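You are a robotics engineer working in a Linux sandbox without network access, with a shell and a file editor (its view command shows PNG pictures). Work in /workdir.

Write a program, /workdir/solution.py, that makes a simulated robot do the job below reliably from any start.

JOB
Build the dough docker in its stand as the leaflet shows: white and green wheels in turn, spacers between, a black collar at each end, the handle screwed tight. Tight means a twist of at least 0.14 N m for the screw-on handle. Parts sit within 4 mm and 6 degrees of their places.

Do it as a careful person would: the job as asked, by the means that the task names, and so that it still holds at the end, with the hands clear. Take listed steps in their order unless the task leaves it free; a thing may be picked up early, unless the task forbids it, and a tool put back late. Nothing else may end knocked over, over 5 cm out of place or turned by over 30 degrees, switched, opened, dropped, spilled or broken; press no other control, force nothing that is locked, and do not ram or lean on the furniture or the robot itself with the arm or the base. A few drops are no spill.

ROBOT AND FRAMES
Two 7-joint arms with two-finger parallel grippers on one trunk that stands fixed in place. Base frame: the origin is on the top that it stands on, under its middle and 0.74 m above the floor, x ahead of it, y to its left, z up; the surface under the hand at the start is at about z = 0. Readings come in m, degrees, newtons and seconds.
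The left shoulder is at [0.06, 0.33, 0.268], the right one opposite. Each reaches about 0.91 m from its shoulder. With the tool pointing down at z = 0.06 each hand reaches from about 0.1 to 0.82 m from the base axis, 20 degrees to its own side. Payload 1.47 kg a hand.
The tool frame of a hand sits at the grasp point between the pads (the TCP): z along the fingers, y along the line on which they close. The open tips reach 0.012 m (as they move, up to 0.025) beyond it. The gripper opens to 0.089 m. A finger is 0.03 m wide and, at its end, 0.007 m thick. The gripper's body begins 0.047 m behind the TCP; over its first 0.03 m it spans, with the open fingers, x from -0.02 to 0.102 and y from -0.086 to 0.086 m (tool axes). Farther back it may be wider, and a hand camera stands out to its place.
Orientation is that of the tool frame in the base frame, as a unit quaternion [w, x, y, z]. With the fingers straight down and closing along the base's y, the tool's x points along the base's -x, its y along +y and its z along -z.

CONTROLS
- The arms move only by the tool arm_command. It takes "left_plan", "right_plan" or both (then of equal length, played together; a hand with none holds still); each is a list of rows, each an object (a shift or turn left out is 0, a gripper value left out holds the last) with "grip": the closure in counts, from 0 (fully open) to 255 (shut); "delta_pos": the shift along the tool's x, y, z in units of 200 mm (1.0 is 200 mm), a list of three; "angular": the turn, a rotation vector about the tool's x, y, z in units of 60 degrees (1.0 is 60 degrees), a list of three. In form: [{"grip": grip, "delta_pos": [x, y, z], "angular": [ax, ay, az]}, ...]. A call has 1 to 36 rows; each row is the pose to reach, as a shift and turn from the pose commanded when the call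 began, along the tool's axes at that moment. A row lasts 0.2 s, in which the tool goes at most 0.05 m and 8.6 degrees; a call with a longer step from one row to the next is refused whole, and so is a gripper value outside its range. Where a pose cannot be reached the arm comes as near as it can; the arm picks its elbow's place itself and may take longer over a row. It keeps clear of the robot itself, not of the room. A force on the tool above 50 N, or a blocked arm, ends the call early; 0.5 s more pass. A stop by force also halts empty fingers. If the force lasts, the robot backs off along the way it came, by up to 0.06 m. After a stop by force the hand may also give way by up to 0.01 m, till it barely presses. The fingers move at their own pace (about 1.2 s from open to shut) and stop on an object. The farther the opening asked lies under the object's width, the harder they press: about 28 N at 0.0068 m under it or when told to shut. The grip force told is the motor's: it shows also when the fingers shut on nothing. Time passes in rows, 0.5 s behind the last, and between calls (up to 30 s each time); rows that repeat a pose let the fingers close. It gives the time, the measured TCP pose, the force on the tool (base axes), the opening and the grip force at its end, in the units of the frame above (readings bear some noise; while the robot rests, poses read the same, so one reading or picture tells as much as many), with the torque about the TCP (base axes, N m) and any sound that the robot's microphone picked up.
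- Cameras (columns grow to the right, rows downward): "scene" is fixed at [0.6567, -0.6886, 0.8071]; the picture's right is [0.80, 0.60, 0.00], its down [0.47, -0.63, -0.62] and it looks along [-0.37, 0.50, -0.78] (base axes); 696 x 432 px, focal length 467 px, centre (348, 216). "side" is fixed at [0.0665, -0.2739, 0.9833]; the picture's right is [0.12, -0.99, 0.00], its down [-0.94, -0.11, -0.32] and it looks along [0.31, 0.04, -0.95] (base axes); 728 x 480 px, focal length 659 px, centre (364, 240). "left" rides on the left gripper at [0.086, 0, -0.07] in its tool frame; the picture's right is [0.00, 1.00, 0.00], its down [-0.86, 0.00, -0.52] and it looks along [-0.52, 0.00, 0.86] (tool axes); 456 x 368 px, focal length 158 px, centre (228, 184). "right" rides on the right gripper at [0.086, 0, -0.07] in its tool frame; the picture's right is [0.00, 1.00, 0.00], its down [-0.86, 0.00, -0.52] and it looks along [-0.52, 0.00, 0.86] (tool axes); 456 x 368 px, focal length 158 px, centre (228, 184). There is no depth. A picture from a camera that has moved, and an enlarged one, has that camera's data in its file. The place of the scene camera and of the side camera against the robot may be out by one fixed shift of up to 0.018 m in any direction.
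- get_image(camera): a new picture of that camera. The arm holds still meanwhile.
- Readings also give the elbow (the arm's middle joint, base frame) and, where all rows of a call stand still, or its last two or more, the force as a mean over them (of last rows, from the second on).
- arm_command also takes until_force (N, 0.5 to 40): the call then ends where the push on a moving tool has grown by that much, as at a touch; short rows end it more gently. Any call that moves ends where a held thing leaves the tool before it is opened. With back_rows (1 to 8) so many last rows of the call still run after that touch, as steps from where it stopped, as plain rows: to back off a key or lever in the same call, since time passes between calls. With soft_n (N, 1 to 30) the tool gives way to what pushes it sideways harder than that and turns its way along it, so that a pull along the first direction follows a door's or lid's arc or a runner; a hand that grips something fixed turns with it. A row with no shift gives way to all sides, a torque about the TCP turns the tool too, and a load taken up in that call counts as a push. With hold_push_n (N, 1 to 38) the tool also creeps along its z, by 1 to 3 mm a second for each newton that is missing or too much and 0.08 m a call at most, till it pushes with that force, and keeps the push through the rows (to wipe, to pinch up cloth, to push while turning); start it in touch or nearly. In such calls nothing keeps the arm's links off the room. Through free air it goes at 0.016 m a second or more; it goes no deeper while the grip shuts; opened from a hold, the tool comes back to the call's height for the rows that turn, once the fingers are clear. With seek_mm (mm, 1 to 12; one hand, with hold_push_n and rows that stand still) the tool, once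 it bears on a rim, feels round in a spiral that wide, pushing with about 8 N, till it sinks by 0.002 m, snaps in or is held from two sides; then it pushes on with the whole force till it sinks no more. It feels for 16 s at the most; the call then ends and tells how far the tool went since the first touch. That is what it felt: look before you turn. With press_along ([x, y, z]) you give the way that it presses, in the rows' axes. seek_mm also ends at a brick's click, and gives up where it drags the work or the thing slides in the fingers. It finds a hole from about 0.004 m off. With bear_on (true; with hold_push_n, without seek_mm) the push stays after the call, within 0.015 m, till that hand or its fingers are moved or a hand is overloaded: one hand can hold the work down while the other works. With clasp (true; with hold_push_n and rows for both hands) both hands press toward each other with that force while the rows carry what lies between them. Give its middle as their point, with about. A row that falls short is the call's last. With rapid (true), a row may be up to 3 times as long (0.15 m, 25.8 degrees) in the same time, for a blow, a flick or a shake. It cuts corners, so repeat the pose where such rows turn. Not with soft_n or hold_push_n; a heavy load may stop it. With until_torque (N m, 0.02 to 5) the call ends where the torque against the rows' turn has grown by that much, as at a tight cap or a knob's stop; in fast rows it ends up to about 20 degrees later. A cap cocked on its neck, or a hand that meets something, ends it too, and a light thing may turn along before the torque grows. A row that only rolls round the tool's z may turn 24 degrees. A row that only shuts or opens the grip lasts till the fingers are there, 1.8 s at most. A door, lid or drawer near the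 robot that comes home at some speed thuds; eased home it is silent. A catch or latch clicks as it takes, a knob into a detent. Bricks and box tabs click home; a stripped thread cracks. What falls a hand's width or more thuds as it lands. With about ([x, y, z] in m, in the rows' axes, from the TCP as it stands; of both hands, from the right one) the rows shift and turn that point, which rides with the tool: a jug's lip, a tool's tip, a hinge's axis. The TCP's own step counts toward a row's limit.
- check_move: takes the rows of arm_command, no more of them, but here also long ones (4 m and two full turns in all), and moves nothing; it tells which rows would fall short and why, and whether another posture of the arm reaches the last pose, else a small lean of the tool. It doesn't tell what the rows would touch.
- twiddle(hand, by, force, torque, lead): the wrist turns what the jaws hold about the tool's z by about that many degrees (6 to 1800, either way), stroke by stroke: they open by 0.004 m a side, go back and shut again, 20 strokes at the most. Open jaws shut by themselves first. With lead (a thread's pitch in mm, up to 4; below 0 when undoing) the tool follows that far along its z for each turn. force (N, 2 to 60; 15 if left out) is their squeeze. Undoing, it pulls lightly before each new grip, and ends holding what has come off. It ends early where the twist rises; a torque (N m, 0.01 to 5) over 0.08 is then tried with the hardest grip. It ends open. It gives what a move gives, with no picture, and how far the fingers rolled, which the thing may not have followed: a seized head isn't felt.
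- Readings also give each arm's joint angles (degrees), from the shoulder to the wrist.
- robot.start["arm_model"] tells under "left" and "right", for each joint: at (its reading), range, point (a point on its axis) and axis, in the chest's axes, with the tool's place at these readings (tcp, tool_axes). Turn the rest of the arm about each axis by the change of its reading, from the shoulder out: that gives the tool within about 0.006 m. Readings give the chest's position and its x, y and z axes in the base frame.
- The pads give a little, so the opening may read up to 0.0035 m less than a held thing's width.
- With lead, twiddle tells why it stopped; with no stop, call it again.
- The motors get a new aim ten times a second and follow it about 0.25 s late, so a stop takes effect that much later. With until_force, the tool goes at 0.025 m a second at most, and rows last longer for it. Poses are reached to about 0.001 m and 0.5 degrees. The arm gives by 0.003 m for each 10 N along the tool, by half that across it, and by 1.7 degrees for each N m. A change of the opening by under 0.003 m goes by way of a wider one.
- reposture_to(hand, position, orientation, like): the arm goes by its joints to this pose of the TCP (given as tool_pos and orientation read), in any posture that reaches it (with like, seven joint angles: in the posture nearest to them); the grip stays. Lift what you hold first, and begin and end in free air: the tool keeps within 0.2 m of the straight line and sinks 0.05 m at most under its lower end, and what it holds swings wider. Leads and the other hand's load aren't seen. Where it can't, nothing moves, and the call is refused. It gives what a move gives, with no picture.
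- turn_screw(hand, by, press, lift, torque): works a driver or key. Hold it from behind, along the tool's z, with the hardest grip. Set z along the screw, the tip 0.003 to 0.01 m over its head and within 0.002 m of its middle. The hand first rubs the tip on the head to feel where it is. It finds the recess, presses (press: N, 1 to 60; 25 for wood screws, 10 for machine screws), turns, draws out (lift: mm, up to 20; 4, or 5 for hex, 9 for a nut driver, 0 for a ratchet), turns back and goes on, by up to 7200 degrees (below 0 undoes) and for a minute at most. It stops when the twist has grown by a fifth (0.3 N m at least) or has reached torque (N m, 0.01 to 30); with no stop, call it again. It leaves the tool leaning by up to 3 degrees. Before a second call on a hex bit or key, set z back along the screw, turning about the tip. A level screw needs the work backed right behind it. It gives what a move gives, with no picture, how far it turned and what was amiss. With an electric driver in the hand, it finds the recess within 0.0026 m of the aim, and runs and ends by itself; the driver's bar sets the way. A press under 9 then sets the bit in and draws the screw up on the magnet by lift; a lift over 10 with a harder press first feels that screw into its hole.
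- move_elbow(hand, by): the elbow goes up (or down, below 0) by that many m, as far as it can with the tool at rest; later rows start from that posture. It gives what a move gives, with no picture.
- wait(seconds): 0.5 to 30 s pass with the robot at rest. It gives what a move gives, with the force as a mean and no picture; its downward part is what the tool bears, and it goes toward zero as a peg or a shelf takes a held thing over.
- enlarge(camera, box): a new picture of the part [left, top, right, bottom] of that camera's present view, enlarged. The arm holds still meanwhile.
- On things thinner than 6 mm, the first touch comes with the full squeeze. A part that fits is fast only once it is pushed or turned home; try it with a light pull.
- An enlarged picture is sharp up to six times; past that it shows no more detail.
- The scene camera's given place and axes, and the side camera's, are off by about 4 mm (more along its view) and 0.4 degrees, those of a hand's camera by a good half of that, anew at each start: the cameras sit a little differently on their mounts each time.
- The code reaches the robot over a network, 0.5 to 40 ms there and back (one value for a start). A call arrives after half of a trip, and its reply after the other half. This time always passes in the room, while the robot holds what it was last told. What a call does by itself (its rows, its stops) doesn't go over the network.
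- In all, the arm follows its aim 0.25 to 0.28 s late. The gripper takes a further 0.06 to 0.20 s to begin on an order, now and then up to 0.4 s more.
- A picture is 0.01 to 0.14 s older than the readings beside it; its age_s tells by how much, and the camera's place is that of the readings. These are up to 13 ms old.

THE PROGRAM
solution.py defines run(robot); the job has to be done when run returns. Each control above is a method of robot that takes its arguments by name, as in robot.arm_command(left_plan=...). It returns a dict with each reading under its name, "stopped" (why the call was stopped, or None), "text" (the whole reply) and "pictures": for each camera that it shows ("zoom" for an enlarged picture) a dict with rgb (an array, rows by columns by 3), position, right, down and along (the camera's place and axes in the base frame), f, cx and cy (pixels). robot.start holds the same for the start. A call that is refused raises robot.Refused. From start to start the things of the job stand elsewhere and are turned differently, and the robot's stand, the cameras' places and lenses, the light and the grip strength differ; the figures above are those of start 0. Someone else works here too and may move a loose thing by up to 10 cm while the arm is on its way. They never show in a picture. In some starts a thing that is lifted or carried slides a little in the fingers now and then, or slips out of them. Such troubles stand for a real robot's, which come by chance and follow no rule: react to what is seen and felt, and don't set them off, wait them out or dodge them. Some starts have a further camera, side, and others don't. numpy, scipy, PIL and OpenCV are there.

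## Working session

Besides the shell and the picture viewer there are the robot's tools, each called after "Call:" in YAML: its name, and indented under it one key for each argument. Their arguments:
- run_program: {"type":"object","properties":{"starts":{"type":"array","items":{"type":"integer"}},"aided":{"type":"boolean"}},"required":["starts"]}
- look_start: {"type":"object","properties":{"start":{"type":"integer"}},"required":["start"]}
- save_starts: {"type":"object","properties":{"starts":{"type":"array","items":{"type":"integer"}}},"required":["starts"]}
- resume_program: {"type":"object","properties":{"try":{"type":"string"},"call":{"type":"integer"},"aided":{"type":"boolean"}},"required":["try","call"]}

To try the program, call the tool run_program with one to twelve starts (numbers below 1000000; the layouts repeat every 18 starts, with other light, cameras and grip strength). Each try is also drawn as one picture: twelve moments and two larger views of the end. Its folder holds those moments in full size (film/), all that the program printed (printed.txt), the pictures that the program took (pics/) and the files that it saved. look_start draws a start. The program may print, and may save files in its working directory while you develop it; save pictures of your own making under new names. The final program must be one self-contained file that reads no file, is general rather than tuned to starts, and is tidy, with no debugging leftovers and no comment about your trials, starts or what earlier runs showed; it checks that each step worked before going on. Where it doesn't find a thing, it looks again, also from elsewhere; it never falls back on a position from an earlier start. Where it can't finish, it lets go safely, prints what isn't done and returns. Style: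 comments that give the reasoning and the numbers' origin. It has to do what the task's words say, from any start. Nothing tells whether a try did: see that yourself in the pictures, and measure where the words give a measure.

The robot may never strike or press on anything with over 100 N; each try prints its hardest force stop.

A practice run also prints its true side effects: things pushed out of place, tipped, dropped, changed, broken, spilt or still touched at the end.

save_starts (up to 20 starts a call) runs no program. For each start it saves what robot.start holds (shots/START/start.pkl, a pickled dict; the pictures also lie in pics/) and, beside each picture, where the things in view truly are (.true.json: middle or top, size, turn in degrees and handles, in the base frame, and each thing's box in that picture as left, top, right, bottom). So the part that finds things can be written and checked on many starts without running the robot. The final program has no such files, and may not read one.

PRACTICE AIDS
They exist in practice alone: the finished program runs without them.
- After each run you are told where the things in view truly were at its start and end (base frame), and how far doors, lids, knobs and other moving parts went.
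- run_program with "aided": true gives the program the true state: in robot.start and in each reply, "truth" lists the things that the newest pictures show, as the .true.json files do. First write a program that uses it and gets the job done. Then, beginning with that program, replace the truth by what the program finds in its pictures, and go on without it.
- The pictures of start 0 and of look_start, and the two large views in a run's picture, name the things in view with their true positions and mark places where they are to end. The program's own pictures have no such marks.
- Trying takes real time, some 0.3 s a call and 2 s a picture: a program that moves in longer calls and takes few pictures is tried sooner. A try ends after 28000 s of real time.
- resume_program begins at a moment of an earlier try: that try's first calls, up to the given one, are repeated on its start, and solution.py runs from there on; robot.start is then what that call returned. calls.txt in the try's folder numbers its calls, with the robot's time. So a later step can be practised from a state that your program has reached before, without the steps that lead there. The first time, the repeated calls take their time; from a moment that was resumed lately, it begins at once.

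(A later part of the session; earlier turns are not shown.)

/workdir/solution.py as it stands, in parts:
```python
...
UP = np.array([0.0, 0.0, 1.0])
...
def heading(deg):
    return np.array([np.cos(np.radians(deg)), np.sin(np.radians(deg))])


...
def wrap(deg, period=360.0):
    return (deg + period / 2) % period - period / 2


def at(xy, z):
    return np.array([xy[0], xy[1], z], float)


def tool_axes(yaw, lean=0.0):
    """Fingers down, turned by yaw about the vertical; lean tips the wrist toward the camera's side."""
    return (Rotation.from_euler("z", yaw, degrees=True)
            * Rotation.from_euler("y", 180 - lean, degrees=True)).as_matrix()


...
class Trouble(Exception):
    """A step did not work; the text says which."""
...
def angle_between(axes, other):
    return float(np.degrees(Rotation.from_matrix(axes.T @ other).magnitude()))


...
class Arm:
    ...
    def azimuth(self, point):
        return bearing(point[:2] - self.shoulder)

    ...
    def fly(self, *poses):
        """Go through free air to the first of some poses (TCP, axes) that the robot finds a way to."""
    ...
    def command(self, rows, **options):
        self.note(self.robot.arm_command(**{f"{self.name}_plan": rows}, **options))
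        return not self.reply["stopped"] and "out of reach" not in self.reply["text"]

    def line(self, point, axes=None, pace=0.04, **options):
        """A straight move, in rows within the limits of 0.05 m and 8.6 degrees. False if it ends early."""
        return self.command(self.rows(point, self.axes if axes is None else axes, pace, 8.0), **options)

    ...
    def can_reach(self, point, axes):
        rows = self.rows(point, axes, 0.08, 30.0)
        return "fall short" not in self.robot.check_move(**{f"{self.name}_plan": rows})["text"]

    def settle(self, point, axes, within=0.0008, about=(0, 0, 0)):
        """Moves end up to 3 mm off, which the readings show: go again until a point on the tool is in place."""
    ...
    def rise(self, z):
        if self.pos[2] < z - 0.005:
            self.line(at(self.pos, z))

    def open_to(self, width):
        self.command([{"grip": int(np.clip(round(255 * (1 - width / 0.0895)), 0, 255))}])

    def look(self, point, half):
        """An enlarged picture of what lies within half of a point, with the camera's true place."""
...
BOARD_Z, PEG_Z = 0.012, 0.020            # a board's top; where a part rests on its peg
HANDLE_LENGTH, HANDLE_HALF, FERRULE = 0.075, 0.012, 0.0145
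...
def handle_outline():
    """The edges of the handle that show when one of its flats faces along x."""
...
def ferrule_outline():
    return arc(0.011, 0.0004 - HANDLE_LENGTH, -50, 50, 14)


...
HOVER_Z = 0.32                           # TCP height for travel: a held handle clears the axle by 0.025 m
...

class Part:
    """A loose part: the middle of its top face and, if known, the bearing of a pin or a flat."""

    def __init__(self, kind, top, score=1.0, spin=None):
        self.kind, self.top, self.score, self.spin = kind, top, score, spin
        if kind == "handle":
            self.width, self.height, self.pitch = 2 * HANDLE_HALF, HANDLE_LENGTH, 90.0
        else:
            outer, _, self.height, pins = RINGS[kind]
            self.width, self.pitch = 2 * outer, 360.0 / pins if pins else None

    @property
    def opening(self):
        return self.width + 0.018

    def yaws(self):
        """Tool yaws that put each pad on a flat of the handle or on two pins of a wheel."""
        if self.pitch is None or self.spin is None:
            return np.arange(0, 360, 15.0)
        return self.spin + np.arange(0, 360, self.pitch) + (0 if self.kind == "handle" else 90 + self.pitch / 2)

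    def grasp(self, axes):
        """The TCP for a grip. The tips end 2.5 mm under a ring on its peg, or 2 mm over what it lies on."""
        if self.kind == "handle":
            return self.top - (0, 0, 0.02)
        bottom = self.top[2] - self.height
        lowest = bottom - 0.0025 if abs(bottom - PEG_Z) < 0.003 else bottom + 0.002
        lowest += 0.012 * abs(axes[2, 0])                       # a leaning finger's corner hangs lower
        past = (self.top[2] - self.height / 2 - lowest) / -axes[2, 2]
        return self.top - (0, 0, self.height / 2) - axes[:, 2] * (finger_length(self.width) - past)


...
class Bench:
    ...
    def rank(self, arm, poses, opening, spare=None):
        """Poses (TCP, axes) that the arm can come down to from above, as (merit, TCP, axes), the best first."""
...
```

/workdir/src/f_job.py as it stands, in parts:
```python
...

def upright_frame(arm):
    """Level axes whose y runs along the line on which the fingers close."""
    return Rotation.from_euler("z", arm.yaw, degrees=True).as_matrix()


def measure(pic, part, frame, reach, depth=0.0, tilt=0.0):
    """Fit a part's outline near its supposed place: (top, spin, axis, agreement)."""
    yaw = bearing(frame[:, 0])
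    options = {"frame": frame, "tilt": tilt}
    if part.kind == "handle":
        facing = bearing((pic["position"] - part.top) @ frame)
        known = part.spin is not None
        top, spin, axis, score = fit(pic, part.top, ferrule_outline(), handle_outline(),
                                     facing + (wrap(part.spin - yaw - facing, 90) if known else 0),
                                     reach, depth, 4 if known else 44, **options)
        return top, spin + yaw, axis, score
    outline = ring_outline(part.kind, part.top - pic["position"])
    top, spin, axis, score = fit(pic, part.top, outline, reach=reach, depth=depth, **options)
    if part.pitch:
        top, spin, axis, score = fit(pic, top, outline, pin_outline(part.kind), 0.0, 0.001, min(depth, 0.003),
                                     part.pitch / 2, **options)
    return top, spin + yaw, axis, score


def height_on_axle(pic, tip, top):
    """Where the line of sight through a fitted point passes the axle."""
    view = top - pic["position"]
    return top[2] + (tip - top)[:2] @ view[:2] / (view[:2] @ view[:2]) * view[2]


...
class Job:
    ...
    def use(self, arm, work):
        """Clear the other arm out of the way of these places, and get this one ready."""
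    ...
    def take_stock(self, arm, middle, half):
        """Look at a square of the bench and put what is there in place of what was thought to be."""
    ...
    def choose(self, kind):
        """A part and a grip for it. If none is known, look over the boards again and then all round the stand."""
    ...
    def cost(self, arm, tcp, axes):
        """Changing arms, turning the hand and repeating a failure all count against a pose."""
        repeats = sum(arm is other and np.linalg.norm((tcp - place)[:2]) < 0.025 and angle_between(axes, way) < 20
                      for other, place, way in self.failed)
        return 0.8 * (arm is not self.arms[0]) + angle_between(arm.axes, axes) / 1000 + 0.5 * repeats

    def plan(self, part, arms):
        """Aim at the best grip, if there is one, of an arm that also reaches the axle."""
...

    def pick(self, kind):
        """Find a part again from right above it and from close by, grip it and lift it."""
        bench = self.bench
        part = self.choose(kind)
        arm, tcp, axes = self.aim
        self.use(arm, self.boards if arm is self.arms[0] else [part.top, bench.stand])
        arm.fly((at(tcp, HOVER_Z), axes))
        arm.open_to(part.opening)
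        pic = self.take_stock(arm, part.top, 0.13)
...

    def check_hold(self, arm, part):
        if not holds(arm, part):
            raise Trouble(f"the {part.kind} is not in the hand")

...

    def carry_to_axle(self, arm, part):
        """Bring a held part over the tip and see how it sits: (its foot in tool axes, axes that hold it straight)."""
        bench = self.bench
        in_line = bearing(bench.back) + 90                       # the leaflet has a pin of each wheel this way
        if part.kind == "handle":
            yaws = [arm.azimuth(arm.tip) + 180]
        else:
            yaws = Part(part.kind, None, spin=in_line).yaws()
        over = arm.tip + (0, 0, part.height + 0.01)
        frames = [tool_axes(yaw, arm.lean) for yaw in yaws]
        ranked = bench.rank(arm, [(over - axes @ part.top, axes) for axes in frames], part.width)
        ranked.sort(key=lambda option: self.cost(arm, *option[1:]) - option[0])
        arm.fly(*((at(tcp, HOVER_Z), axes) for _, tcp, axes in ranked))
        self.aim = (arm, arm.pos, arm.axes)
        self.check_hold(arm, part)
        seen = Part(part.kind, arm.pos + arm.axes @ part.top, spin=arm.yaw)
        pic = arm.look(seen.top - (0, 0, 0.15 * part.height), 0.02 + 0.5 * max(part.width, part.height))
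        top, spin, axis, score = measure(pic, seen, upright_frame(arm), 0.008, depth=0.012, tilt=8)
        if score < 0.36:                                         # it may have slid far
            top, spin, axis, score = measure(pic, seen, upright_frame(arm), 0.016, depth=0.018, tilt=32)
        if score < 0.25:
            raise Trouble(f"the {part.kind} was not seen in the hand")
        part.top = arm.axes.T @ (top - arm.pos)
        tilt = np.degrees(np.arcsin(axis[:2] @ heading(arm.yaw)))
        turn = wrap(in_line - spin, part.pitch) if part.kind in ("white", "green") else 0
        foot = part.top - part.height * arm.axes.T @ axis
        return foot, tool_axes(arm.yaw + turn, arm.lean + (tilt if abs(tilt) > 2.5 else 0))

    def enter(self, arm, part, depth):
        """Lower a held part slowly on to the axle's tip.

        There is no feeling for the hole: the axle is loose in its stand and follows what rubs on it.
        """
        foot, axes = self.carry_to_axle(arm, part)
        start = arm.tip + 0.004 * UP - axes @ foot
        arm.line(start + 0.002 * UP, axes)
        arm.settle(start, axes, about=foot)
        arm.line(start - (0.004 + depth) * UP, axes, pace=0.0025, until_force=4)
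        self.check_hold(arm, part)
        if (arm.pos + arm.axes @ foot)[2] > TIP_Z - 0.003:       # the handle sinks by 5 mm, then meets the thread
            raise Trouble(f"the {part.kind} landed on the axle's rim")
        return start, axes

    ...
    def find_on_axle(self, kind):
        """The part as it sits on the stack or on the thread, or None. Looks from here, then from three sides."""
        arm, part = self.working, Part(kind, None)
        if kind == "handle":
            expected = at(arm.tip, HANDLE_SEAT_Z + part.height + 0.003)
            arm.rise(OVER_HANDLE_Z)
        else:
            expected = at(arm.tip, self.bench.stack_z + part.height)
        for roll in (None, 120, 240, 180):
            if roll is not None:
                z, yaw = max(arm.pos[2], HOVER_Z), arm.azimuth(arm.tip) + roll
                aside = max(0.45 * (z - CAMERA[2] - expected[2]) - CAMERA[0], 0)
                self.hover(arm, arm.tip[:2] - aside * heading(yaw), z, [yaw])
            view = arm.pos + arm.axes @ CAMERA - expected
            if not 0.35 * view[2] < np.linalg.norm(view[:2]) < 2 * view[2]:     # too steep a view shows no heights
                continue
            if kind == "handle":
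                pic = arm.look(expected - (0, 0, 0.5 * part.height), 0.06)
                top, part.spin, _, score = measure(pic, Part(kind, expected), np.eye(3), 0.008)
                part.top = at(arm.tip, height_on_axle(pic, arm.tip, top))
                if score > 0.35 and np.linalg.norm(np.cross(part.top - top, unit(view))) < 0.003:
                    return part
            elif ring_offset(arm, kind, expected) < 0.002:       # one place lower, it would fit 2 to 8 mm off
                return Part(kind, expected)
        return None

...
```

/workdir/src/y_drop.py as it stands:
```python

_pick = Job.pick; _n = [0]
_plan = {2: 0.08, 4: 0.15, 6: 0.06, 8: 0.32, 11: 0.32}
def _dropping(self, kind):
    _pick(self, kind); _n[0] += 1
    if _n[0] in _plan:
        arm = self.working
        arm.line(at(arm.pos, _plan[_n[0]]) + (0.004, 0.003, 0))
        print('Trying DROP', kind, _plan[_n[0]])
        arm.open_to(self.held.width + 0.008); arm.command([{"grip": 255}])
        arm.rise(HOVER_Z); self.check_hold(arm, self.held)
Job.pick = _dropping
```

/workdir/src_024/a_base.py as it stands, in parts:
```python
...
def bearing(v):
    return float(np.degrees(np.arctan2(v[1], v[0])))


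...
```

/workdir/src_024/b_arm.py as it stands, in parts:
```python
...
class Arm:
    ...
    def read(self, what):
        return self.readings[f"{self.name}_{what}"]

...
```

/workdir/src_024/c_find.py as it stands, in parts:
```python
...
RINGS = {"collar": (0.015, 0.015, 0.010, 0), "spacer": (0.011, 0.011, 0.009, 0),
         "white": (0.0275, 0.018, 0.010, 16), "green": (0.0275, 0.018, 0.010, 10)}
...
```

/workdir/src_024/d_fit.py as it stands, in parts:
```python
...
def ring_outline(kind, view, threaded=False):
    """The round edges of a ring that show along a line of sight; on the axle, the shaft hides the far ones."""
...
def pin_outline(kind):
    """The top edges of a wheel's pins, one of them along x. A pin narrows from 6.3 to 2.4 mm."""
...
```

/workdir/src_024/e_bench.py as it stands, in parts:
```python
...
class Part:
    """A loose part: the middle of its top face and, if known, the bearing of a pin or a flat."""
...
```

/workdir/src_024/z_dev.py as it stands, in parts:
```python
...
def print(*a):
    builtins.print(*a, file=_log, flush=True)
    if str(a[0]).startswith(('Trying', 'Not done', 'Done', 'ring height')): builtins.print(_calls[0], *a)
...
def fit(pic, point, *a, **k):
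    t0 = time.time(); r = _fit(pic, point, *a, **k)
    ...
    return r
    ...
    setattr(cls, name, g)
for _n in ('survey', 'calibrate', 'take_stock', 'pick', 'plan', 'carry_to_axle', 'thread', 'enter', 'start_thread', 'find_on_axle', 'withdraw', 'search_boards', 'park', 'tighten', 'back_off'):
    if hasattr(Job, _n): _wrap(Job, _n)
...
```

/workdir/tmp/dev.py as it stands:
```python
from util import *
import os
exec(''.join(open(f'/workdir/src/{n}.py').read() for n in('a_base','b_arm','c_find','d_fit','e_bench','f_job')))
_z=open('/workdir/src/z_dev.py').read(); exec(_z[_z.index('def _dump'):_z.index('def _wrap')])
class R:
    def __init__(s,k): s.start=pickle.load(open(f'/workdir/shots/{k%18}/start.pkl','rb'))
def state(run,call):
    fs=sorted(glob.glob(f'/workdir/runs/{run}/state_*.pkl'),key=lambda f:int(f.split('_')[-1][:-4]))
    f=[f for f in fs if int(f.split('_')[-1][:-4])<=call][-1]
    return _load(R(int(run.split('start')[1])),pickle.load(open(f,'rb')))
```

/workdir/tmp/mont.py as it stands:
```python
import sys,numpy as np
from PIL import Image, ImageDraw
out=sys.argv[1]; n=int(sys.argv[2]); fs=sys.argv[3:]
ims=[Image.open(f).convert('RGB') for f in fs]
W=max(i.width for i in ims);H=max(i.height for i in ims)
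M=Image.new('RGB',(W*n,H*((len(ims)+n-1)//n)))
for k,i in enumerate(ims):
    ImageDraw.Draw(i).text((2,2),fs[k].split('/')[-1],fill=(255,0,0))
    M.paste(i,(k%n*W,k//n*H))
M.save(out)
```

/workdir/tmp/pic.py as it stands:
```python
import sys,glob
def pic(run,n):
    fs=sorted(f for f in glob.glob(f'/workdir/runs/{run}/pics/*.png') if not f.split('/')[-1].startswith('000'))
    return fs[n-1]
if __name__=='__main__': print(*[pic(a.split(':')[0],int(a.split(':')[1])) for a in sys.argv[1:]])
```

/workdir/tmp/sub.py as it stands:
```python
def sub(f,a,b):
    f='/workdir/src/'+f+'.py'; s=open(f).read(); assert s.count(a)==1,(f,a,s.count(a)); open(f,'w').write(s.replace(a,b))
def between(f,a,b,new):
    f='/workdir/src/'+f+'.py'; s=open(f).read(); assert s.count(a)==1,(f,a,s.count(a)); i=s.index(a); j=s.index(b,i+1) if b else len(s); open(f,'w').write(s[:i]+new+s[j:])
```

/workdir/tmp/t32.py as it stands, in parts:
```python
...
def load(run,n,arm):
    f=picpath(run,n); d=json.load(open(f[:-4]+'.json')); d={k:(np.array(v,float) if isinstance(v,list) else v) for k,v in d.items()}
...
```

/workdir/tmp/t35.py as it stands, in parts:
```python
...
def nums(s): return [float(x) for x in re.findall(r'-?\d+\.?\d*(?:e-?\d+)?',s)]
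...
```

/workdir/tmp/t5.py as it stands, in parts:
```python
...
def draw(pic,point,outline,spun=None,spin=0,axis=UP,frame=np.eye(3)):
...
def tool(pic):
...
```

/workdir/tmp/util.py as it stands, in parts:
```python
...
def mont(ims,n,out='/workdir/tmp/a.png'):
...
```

Call:
run_program:
  starts: [1,2,6]

```text
start 1: the program ran to its end; ended at 609 s after 489 calls; force stops 0; side effects: none; picture: runs/025_start1/film.png
truly, at the start (base frame, m): end collar middle [0.575, -0.439, 0.025], turned -18.0 degrees; fine pin wheel middle [0.279, -0.02, 0.025], turned -50.0 degrees; spacer middle [0.52, -0.421, 0.025], turned -4.0 degrees; coarse pin wheel middle [0.482, -0.241, 0.025], turned 3.0 degrees; spacer middle [0.465, -0.404, 0.025], turned 10.0 degrees; fine pin wheel middle [0.326, -0.093, 0.025], turned -22.0 degrees; spacer middle [0.409, -0.386, 0.025], turned 24.0 degrees; coarse pin wheel middle [0.538, -0.35, 0.025], turned 31.0 degrees; spacer middle [0.142, -0.104, 0.025], turned -1.0 degrees; fine pin wheel middle [0.206, -0.068, 0.025], turned 6.0 degrees; spacer middle [0.174, -0.153, 0.025], turned 13.0 degrees; coarse pin wheel middle [0.455, -0.324, 0.025], turned 59.0 degrees; spacer middle [0.206, -0.201, 0.025], turned 27.0 degrees; fine pin wheel middle [0.253, -0.141, 0.025], turned 34.0 degrees; end collar middle [0.111, -0.055, 0.025], turned 41.0 degrees; screw-on handle middle [0.564, -0.268, 0.058], turned -18.0 degrees
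truly, at the end (base frame, m): end collar middle [0.575, -0.438, 0.025], turned -18.0 degrees; fine pin wheel middle [0.34, -0.226, 0.17], turned -48.0 degrees; spacer middle [0.34, -0.226, 0.198], turned 11.0 degrees; coarse pin wheel middle [0.339, -0.226, 0.189], turned -13.0 degrees; spacer middle [0.34, -0.226, 0.142], turned 12.0 degrees; fine pin wheel middle [0.34, -0.226, 0.095], turned -27.0 degrees; spacer middle [0.339, -0.226, 0.104], turned 42.0 degrees; coarse pin wheel middle [0.34, -0.226, 0.151], turned 26.0 degrees; spacer middle [0.34, -0.227, 0.161], turned 10.0 degrees; fine pin wheel middle [0.339, -0.226, 0.132], turned -4.0 degrees; spacer middle [0.34, -0.226, 0.179], turned -5.0 degrees; coarse pin wheel middle [0.339, -0.226, 0.114], turned 60.0 degrees; spacer middle [0.339, -0.226, 0.123], turned 19.0 degrees; fine pin wheel middle [0.277, -0.123, 0.023], turned 33.0 degrees; end collar middle [0.339, -0.226, 0.085], turned 53.0 degrees; screw-on handle middle [0.564, -0.267, 0.058], turned -18.0 degrees
56 Trying DROP white 0.08
59 Trying again: the white is not in the hand.
97 Trying DROP spacer 0.15
100 Trying again: the spacer is not in the hand.
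136 Trying DROP green 0.06
139 Trying again: the green is not in the hand.
175 Trying DROP spacer 0.32
177 Trying again: the spacer is not in the hand.
208 Trying again: the white is no longer where it was.
246 Trying DROP spacer 0.32
248 Trying again: the spacer is not in the hand.
415 Trying again: the white is no longer where it was.
423 Trying again: the white is no longer where it was.
431 Trying again: the white is no longer where it was.
439 Trying again: the white is no longer where it was.
447 Trying again: the white is no longer where it was.
455 Trying again: the white is no longer where it was.
463 Trying again: the white is no longer where it was.
471 Trying again: the white is no longer where it was.
479 Trying again: the white is no longer where it was.
487 Trying again: the white is no longer where it was.
488 Not done: the white could not be fitted. Still to be fitted: white, collar, handle.

start 2: the program ran to its end; ended at 570 s after 458 calls; force stops 0; side effects: none; picture: runs/025_start2/film.png
truly, at the start (base frame, m): end collar middle [0.108, 0.016, 0.025], turned -135.0 degrees; fine pin wheel middle [0.605, 0.247, 0.025], turned -114.0 degrees; spacer middle [0.15, 0.057, 0.025], turned -121.0 degrees; coarse pin wheel middle [0.327, 0.008, 0.025], turned -114.0 degrees; spacer middle [0.191, 0.098, 0.025], turned -107.0 degrees; fine pin wheel middle [0.559, 0.173, 0.025], turned -86.0 degrees; spacer middle [0.232, 0.139, 0.025], turned -93.0 degrees; coarse pin wheel middle [0.204, 0.008, 0.025], turned -86.0 degrees; spacer middle [0.47, 0.334, 0.025], turned -65.0 degrees; fine pin wheel middle [0.53, 0.293, 0.025], turned -58.0 degrees; spacer middle [0.44, 0.284, 0.025], turned -51.0 degrees; coarse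 pin wheel middle [0.266, 0.07, 0.025], turned -58.0 degrees; spacer middle [0.41, 0.235, 0.025], turned -37.0 degrees; fine pin wheel middle [0.485, 0.218, 0.025], turned -30.0 degrees; end collar middle [0.5, 0.384, 0.025], turned -23.0 degrees; screw-on handle middle [0.265, -0.054, 0.058], turned -135.0 degrees
truly, at the end (base frame, m): end collar middle [0.108, 0.015, 0.025], turned -135.0 degrees; fine pin wheel middle [0.339, 0.155, 0.17], turned -115.0 degrees; spacer middle [0.339, 0.155, 0.123], turned -124.0 degrees; coarse pin wheel middle [0.339, 0.156, 0.114], turned -135.0 degrees; spacer middle [0.339, 0.155, 0.161], turned -104.0 degrees; fine pin wheel middle [0.339, 0.155, 0.095], turned -92.0 degrees; spacer middle [0.339, 0.156, 0.104], turned -95.0 degrees; coarse pin wheel middle [0.339, 0.156, 0.189], turned -66.0 degrees; spacer middle [0.34, 0.155, 0.179], turned -60.0 degrees; fine pin wheel middle [0.339, 0.156, 0.132], turned -47.0 degrees; spacer middle [0.34, 0.155, 0.142], turned -84.0 degrees; coarse pin wheel middle [0.34, 0.156, 0.151], turned -60.0 degrees; spacer middle [0.396, 0.231, 0.02], turned -90.0 degrees; fine pin wheel middle [0.511, 0.231, 0.02], turned -31.0 degrees; end collar middle [0.339, 0.156, 0.085], turned -16.0 degrees; screw-on handle middle [0.265, -0.054, 0.058], turned -135.0 degrees
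55 Trying DROP white 0.08
58 Trying again: the white is not in the hand.
92 Trying DROP spacer 0.15
95 Trying again: the spacer is not in the hand.
130 Trying DROP green 0.06
133 Trying again: the green is not in the hand.
170 Trying DROP spacer 0.32
172 Trying again: the spacer is not in the hand.
203 Trying again: the white is no longer where it was.
238 Trying DROP spacer 0.32
240 Trying again: the spacer is not in the hand.
248 Trying again: the spacer is no longer where it was.
387 Trying again: the spacer is no longer where it was.
395 Trying again: the spacer is no longer where it was.
403 Trying again: the spacer is no longer where it was.
407 Trying again: the spacer is no longer where it was.
415 Trying again: the spacer is no longer where it was.
424 Trying again: the spacer is no longer where it was.
432 Trying again: the spacer is no longer where it was.
440 Trying again: the spacer is no longer where it was.
448 Trying again: the spacer is no longer where it was.
456 Trying again: the spacer is no longer where it was.
457 Not done: the spacer could not be fitted. Still to be fitted: spacer, white, collar, handle.

start 6: the program ran to its end; ended at 846 s after 668 calls; force stops 0; side effects: none; picture: runs/025_start6/film.png
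truly, at the start (base frame, m): end collar middle [0.365, -0.561, 0.025], turned -61.0 degrees; fine pin wheel middle [0.307, 0.035, 0.025], turned -42.0 degrees; spacer middle [0.337, -0.511, 0.025], turned -47.0 degrees; coarse pin wheel middle [0.433, -0.353, 0.025], turned -40.0 degrees; spacer middle [0.309, -0.46, 0.025], turned -33.0 degrees; fine pin wheel middle [0.365, -0.03, 0.025], turned -14.0 degrees; spacer middle [0.281, -0.409, 0.025], turned -19.0 degrees; coarse pin wheel middle [0.399, -0.471, 0.025], turned -12.0 degrees; spacer middle [0.184, -0.067, 0.025], turned 7.0 degrees; fine pin wheel middle [0.242, -0.022, 0.025], turned 14.0 degrees; spacer middle [0.222, -0.111, 0.025], turned 21.0 degrees; coarse pin wheel middle [0.357, -0.396, 0.025], turned 16.0 degrees; spacer middle [0.26, -0.154, 0.025], turned 35.0 degrees; fine pin wheel middle [0.299, -0.087, 0.025], turned 42.0 degrees; end collar middle [0.146, -0.023, 0.025], turned 49.0 degrees; screw-on handle middle [0.475, -0.429, 0.058], turned -61.0 degrees
truly, at the end (base frame, m): end collar middle [0.34, -0.226, 0.218], turned -60.0 degrees; fine pin wheel middle [0.34, -0.226, 0.208], turned -50.0 degrees; spacer middle [0.34, -0.226, 0.179], turned -54.0 degrees; coarse pin wheel middle [0.34, -0.226, 0.189], turned -15.0 degrees; spacer middle [0.34, -0.226, 0.161], turned -46.0 degrees; fine pin wheel middle [0.339, -0.226, 0.095], turned -6.0 degrees; spacer middle [0.339, -0.226, 0.123], turned -20.0 degrees; coarse pin wheel middle [0.34, -0.226, 0.151], turned -18.0 degrees; spacer middle [0.339, -0.226, 0.142], turned -7.0 degrees; fine pin wheel middle [0.34, -0.226, 0.17], turned 18.0 degrees; spacer middle [0.34, -0.226, 0.104], turned -3.0 degrees; coarse pin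 wheel middle [0.34, -0.226, 0.114], turned 22.0 degrees; spacer middle [0.34, -0.226, 0.198], turned -55.0 degrees; fine pin wheel middle [0.34, -0.226, 0.132], turned 39.0 degrees; end collar middle [0.34, -0.226, 0.085], turned 37.0 degrees; screw-on handle middle [0.339, -0.226, 0.264], turned -73.0 degrees
56 Trying DROP white 0.08
59 Trying again: the white is not in the hand.
97 Trying DROP spacer 0.15
100 Trying again: the spacer is not in the hand.
137 Trying DROP green 0.06
140 Trying again: the green is not in the hand.
180 Trying DROP spacer 0.32
182 Trying again: the spacer is not in the hand.
247 Trying DROP spacer 0.32
249 Trying again: the spacer is not in the hand.
357 Trying again: the spacer is not in the hand.
368 Trying again: a finger met something beside the spacer.
404 Trying again: the green is not in the hand.
416 Trying again: a finger met something beside the green.
427 Trying again: a finger met something beside the green.
435 Trying again: the green is no longer where it was.
445 Trying again: a finger met something beside the green.
456 Trying again: a finger met something beside the green.
464 Trying again: the green is no longer where it was.
476 Trying again: the green is not in the hand.
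```

```bash
cd /workdir; P=""; for k in 1:415 2:387 2:203 6:357 6:368 6:404 6:416 6:435; do s=${k%%:*}; c=${k#*:}; n=$(awk -v c=$c '$2=="enlarge" && $1<=c {p=$NF} END{sub("pic#","",p); print p}' runs/025_start$s/log.txt); P="$P 025_start$s:$n"; done; echo $P; python3 tmp/mont.py tmp/m.png 4 $(python3 tmp/pic.py $P); python3 -c "
from PIL import Image
i=Image.open('tmp/m.png'); i.resize((i.width*3//4,i.height*3//4),Image.LANCZOS).save('tmp/m.png')"; awk '$1==408,$1==416' runs/025_start1/log.txt | cut -c1-140
```

```text
025_start1:86 025_start2:83 025_start2:42 025_start6:69 025_start6:71 025_start6:78 025_start6:80 025_start6:84
408 reposture r 501.2 [0.2786, -0.12, 0.3196] F [-0.3, -0.3, -0.5] T 0.02 w 0.0401 [44.4, -34.5, -0.3, 132.8, -0.4, 81.8, -1.0] 
409 arm_comma r 503.3 [0.2777, -0.1196, 0.3202] F [-0.3, 1.1, -0.1] T -0.03 w 0.0717  
>> take_stock right [ 0.278 -0.12   0.03 ] 0.13
410 enlarge right pic#85
   stock w1.00 c0.96 h0.76
   fit [ 0.2793 -0.1216  0.03  ] d [0.3 0.4 0. ] spin 0.0 tilt 0.0 score 0.40 0.0s
   fit [ 0.2793 -0.1217  0.03  ] d [ 0.  -0.2  0. ] spin -11.6 tilt 0.0 score 0.50 0.0s
>> plan white
   plan right [ 0.2793 -0.1217  0.0385] roll 204 lean 0
411 reposture r 504.9 [0.2789, -0.1216, 0.3204] F [0.5, 0.4, -0.1] T 0.03 w 0.0717 [43.9, -34.7, -0.2, 132.8, -0.3, 81.9, -23.2] 
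412 check_move every row is in reach
413 arm_comma r 506.4 [0.2785, -0.1218, 0.1333] F [-0.1, 0.8, 0.4] T 0.01 w 0.0717  
414 arm_comma r 509.3 [0.2798, -0.121, 0.0749] F [-0.3, 0.4, 0.7] T 0.01 w 0.0717  
415 enlarge right pic#86
   fit [ 0.2794 -0.1206  0.03  ] d [0.1 1.2 0. ] spin 0.0 tilt 0.0 score 0.30 0.1s
   fit [ 0.2791 -0.1209  0.03  ] d [-0.3 -0.3  0. ] spin -13.0 tilt 0.0 score 0.26 0.0s
   fit [ 0.2771 -0.1254  0.022 ] d [-0.8 -2.3  0. ] spin 0.0 tilt 0.0 score 0.24 0.0s
   fit [ 0.2771 -0.1254  0.022 ] d [0. 0. 0.] spin -7.0 tilt 0.0 score 0.21 0.0s
   fit [ 0.2737 -0.1325  0.01  ] d [-2.2 -7.4  0. ] spin 0.0 tilt 0.0 score 0.18 0.0s
   fit [ 0.2727 -0.1317  0.01  ] d [-1.   0.8  0. ] spin -11.4 tilt 0.0 score 0.18 0.0s
!! TROUBLE pick the white is no longer where it was
Trying again: the white is no longer where it was.
>> back_off
416 arm_comma r 511.5 [0.2792, -0.1223, 0.3198] F [1.2, -0.3, -0.2] T -0.03 w 0.0717  
```

View /workdir/tmp/m.png

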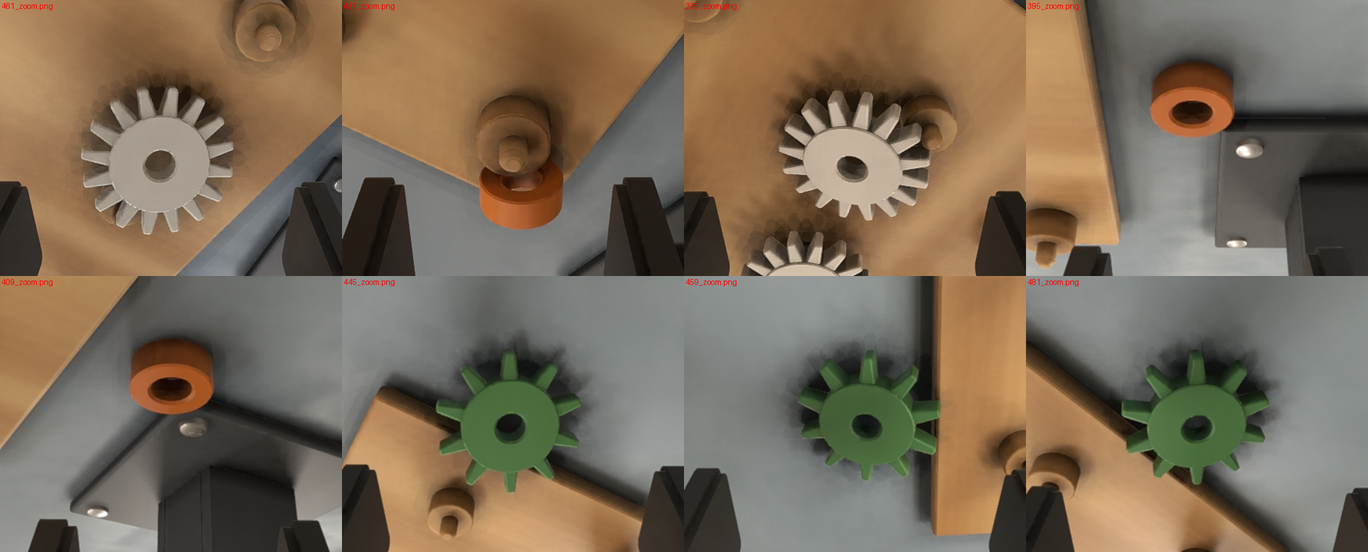

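```bash
cd /workdir/tmp; cat > t45.py <<'E'
from t35 import *
from t5 import draw
from pic import pic as P
def case(run,n):
    L=open(f'/workdir/runs/{run}/log.txt').read().split('\n')
    shift=[np.array(nums(l.split('shift')[1]))/1000 for l in L if l.startswith('   tip ')][0]
    i=[k for k,l in enumerate(L) if l.endswith('pic#%d'%n)][0]
    kind=[l for l in L[:i] if l.startswith('>> pick')][-1].split()[-1]
    k=2 if kind in('white','green') else 1
    v=nums(L[i+1+k]); p=load(P(run,n)); T,A=tool(p); p['position']=p['position']+A@shift
    return p,kind,np.array(v[:3])-np.array(v[3:6])/1000,[nums(L[i+k*(j+1)])[-2] for j in range(3)]
def one(a):
    p,kind,top,s0=case(*a); t=time.time()
    R_=[(measure(p,Part(kind,top),Rotation.from_euler('z',y,degrees=True).as_matrix(),0.008,depth=0.012,tilt=32),y) for y in range(0,180,30)]
    r,y=max(R_,key=lambda f:f[0][3]); F=Rotation.from_euler('z',y,degrees=True).as_matrix()
    print(a,kind,s0,'middle',r[0]-r[2]*0.005,'tilt %.0f'%np.degrees(np.arccos(r[2][2])),'dir %.0f'%bearing(r[2]),[round(f[0][3],2) for f in R_],'%.0fs'%(time.time()-t),flush=True)
    return draw(p,r[0],ring_outline(kind,top-p['position']),pin_outline(kind) if RINGS[kind][3] else None,r[1]-y,r[2],F)[60:400,120:470]
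if __name__=='__main__':
    A=[('025_start1',86),('025_start2',83),('025_start2',42),('025_start6',69),('025_start6',71),('025_start6',78),('025_start6',80),('025_start6',84)]
    mont(Pool(2).map(one,A),4)
E
python3 t45.py
```

```text
('025_start2', 83) spacer [0.26, 0.28, 0.27] middle [0.4042 0.2322 0.0079] tilt 28 dir 0 [0.38, 0.34, 0.32, 0.32, 0.3, 0.33] 5s
('025_start1', 86) white [0.26, 0.21, 0.18] middle [ 0.2777 -0.122   0.0249] tilt 19 dir 30 [0.35, 0.53, 0.46, 0.32, 0.28, 0.27] 6s
('025_start2', 42) white [0.24, 0.27, 0.28] middle [0.5103 0.2294 0.0205] tilt 12 dir 30 [0.39, 0.55, 0.35, 0.3, 0.3, 0.33] 6s
('025_start6', 69) spacer [0.12, 0.19, 0.67] middle [ 0.3437 -0.1487  0.0045] tilt 1 dir 90 [0.68, 0.35, 0.49, 0.68, 0.68, 0.28] 6s
('025_start6', 71) spacer [0.17, 0.19, 0.65] middle [ 0.3399 -0.1518  0.0047] tilt 1 dir 150 [0.31, 0.66, 0.39, 0.4, 0.66, 0.66] 5s
('025_start6', 78) green [0.14, 0.38, 0.28] middle [ 0.476  -0.329   0.0133] tilt 13 dir 30 [0.51, 0.61, 0.53, 0.43, 0.39, 0.41] 6s
('025_start6', 80) green [0.2, 0.31, 0.36] middle [ 0.4911 -0.3411  0.011 ] tilt 11 dir 30 [0.46, 0.56, 0.47, 0.38, 0.36, 0.4] 6s
('025_start6', 84) green [0.15, 0.33, 0.3] middle [ 0.4911 -0.3383  0.0112] tilt 11 dir 30 [0.47, 0.58, 0.47, 0.39, 0.36, 0.38] 6s
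```

View /workdir/tmp/a.png

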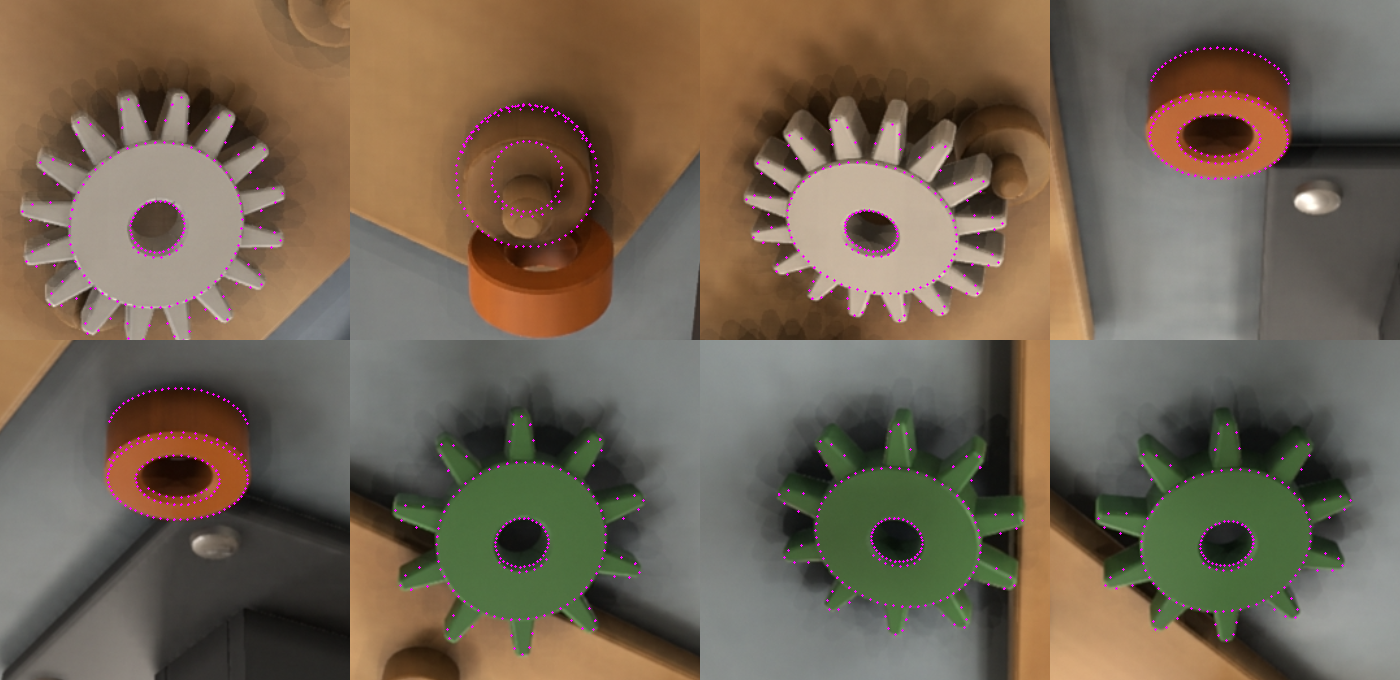

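```bash
cd /workdir/tmp; python3 - <<'E'
from sub import *
between('f_job','def upright_frame(arm):','def measure(','''def level_frame(yaw):
    """Level axes whose y runs along the line on which the fingers close at that yaw."""
    return Rotation.from_euler("z", yaw, degrees=True).as_matrix()


''')
between('f_job','def measure(','def height_on_axle','''def measure(pic, part, reach, depth=0.0, tilt=0.0, yaw=0.0):
    """Fit a part's outline near its supposed place: (top, spin, axis, agreement). It may tilt toward the yaw."""
    options = {"frame": level_frame(yaw), "tilt": tilt}
    if part.kind == "handle":
        facing = bearing(pic["position"] - part.top) - yaw
        known = part.spin is not None
        top, spin, axis, score = fit(pic, part.top, ferrule_outline(), handle_outline(),
                                     facing + (wrap(part.spin - yaw - facing, 90) if known else 0),
                                     reach, depth, 4 if known else 44, **options)
        return top, spin + yaw, axis, score
    outline = ring_outline(part.kind, part.top - pic["position"])
    top, spin, axis, score = fit(pic, part.top, outline, reach=reach, depth=depth, **options)
    if part.pitch:
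        top, spin, axis, score = fit(pic, top, outline, pin_outline(part.kind), 0.0, 0.001, min(depth, 0.003),
                                     part.pitch / 2, **options)
    return top, spin + yaw, axis, score


def best_fit(fits):
    return max(fits, key=lambda found: found[3])


''')
between('f_job','def level_frame(yaw):','def measure(','')
sub('f_job','''{"frame": level_frame(yaw), "tilt": tilt}''','''{"frame": Rotation.from_euler("z", yaw, degrees=True).as_matrix(), "tilt": tilt}''')
between('f_job','    def pick(self, kind):','    def check_hold(','''    def descend(self, arm, part):
        """Plan the grip and go down till the fingers are just over the part."""
        if not self.plan(part, [arm]):
            raise Trouble(f"there is no room for the hand at the {part.kind}")
        _, tcp, axes = self.aim
        if angle_between(arm.axes, axes) > 20:
            arm.rise(HOVER_Z)
            arm.fly((at(tcp, HOVER_Z), axes))
        if not arm.can_reach(tcp, axes):
            raise Trouble(f"the {part.kind} is out of reach")
        if not (arm.line(at(tcp, 0.135), axes) and arm.line(tcp + part.headroom * UP, axes, until_force=8)):
            raise Trouble(f"the hand did not get down to the {part.kind}")

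    def look_closely(self, arm, part, sight_line):
        """A part may rest on its peg, a board or the table: only one of these fits its size in the picture."""
        pic = arm.look(part.top - (0, 0, 0.4 * part.height), 0.03 + 0.5 * max(part.width, part.height))
        rests = [Part(part.kind, part.top + sight_line * (z - PEG_Z) / sight_line[2], spin=part.spin)
                 for z in (PEG_Z, BOARD_Z, 0)]
        found = best_fit(measure(pic, rest, 0.005) for rest in rests)
        if found[3] < FAIR_FIT and part.kind != "handle":        # a fallen ring may lean on a peg or an edge
            found = best_fit([found] + [measure(pic, rests[1], 0.008, 0.012, 32, yaw) for yaw in range(0, 180, 30)])
        part.top, part.spin, axis, score = found
        if score < 0.35:
            raise Trouble(f"the {part.kind} is not seen clearly from close by")
        if np.linalg.norm(axis[:2]) > 0.1:
            part.slope = bearing(axis)
            self.descend(arm, part)

    def pick(self, kind):
        """Find a part again from right above it and from close by, grip it and lift it."""
        bench = self.bench
        part = self.choose(kind)
        arm, tcp, axes = self.aim
        self.use(arm, self.boards if arm is self.arms[0] else [part.top, bench.stand])
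        arm.fly((at(tcp, HOVER_Z), axes))
        arm.open_to(part.opening)
        pic = self.take_stock(arm, part.top, 0.13)
        near = [p for p in bench.parts if p.kind == kind and np.linalg.norm(p.top - part.top) < 0.025]
        if not near:
            raise Trouble(f"the {kind} is no longer where it was")
        part = max(near, key=lambda p: p.score)
        part.top, part.spin, _, _ = measure(pic, part, 0.01)
        self.descend(arm, part)
        self.look_closely(arm, part, part.top - pic["position"])
        yaw = min(part.yaws(), key=lambda y: abs(wrap(y - arm.yaw))) if part.pitch else arm.yaw
        axes = tool_axes(yaw, round(arm.lean, -1))
        tcp = part.grasp(axes)
        arm.settle(tcp + part.headroom * UP, axes, 0.0012)
        if not arm.line(tcp, axes, until_force=8):
            raise Trouble(f"a finger met something beside the {kind}")
        arm.settle(tcp, axes, 0.0015)
        arm.command([{"grip": 255}])
        self.check_hold(arm, part)
        bench.parts.remove(part)
        part.top = arm.axes.T @ (part.top - arm.pos)             # from here on in tool axes
        self.held, self.origin, self.aim = part, (arm, tcp, axes), None
        arm.line(arm.pos + 0.025 * UP, pace=0.0125)              # slowly, till it is off its peg
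        arm.rise(HOVER_Z)
        self.check_hold(arm, part)

''')
between('f_job','    def carry_to_axle(self','    def enter(self','''    def look_in_hand(self, arm, part):
        """See how a held part sits; it may have slid or tipped between the pads. Gives its spin and its axis."""
        self.check_hold(arm, part)
        seen = Part(part.kind, arm.pos + arm.axes @ part.top, spin=arm.yaw)
        pic = arm.look(seen.top - (0, 0, 0.15 * part.height), 0.02 + 0.5 * max(part.width, part.height))
        found = measure(pic, seen, 0.008, 0.012, 8, arm.yaw)
        if found[3] < FAIR_FIT:
            found = best_fit([found, measure(pic, seen, 0.016, 0.018, 32, arm.yaw)])
        top, spin, axis, score = found
        if score < 0.25:
            raise Trouble(f"the {part.kind} was not seen in the hand")
        part.top = arm.axes.T @ (top - arm.pos)
        return spin, axis

    def carry_to_axle(self, arm, part):
        """Bring a held part over the tip. Gives its foot in tool axes, and axes that hold it straight."""
        bench, lean = self.bench, arm.lean
        in_line = bearing(bench.back) + 90                       # the leaflet has a pin of each wheel this way
        yaws = [arm.azimuth(arm.tip) + 180] if part.kind == "handle" else Part(part.kind, None, spin=in_line).yaws()
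        over = arm.tip + (0, 0, part.height + 0.01)
        for _ in range(3):
            frames = [tool_axes(yaw, lean) for yaw in yaws]
            ranked = bench.rank(arm, [(over - axes @ part.top, axes) for axes in frames], part.width)
            ranked.sort(key=lambda option: self.cost(arm, *option[1:]) - option[0])
            arm.fly(*((at(tcp, HOVER_Z), axes) for _, tcp, axes in ranked))
            self.aim = (arm, arm.pos, arm.axes)
            spin, axis = self.look_in_hand(arm, part)
            tilt = np.degrees(np.arcsin(axis[:2] @ heading(arm.yaw)))
            lean = arm.lean + (tilt if abs(tilt) > 2.5 else 0)   # less than that is the fit's own scatter
            if abs(tilt) < 7:
                turn = wrap(in_line - spin, part.pitch) if part.kind in ("white", "green") else 0
                return part.top - part.height * arm.axes.T @ axis, tool_axes(arm.yaw + turn, lean)
        raise Trouble(f"the {part.kind} sits askew in the hand")

''')
sub('f_job','measure(pic, Part(kind, expected), np.eye(3), 0.008)','measure(pic, Part(kind, expected), 0.008)')
sub('f_job','''

def measure(''','''FAIR_FIT = 0.44                          # a part seen in full agrees with its outline by 0.45 to 0.7


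def measure(''')
between('e_bench','class Part:','    def grasp(','''class Part:
    """A loose part: the middle of its top face and, if known, the bearing of a pin or a flat."""

    def __init__(self, kind, top, score=1.0, spin=None):
        self.kind, self.top, self.score, self.spin = kind, top, score, spin
        self.slope = None                                        # the bearing in which it tilts, if it does
        if kind == "handle":
            self.width, self.height, self.pitch = 2 * HANDLE_HALF, HANDLE_LENGTH, 90.0
        else:
            outer, _, self.height, pins = RINGS[kind]
            self.width, self.pitch = 2 * outer, 360.0 / pins if pins else None
        self.opening = self.width + 0.018
        self.headroom = 0.05 if kind == "handle" else 0.035      # this far over the grip, the tips clear its top

    def yaws(self):
        """Tool yaws that put each pad on a flat of the handle or on two pins of a wheel, both at one height."""
        step = self.pitch or 15.0
        yaws = np.arange(0, 360, step)
        if self.pitch and self.spin is not None:
            yaws += self.spin + (0 if self.kind == "handle" else 90 + step / 2)
        return yaws if self.slope is None else yaws[np.abs(wrap(yaws - self.slope, 180)) <= 0.6 * step]

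''')
E
cd ..; sed -n 1,14p src/f_job.py; sed -i "s/'pick', 'plan',/'pick', 'plan', 'look_closely', 'look_in_hand',/" src/z_dev.py; sed -i 's/^_plan = .*/_plan = {2: 0.08, 4: 0.15, 6: 0.06, 8: 0.1, 10: 0.2}/' src/y_drop.py; ./mk.sh src/z_dev.py src/y_drop.py; python3 -m pyflakes solution.py 2>&1 | head
```

```text
# ---------------------------------------------------------------- the job

ORDER = ["collar", "white"] + ["spacer", "green", "spacer", "white"] * 3 + ["collar"]       # from the leaflet
PITCH = 0.00125                          # of an 8 mm thread
HANDLE_SEAT_Z = 0.2265                   # the handle's foot when it is screwed home
SEATED = 0.33                            # N m: over twice the 0.14 asked, and past the 0.23 of the thread's last degrees
FAIR_FIT = 0.44                          # a part seen in full agrees with its outline by 0.45 to 0.7


def measure(pic, part, reach, depth=0.0, tilt=0.0, yaw=0.0):
    """Fit a part's outline near its supposed place: (top, spin, axis, agreement). It may tilt toward the yaw."""
    options = {"frame": Rotation.from_euler("z", yaw, degrees=True).as_matrix(), "tilt": tilt}
python3.13: No module named pyflakes
```

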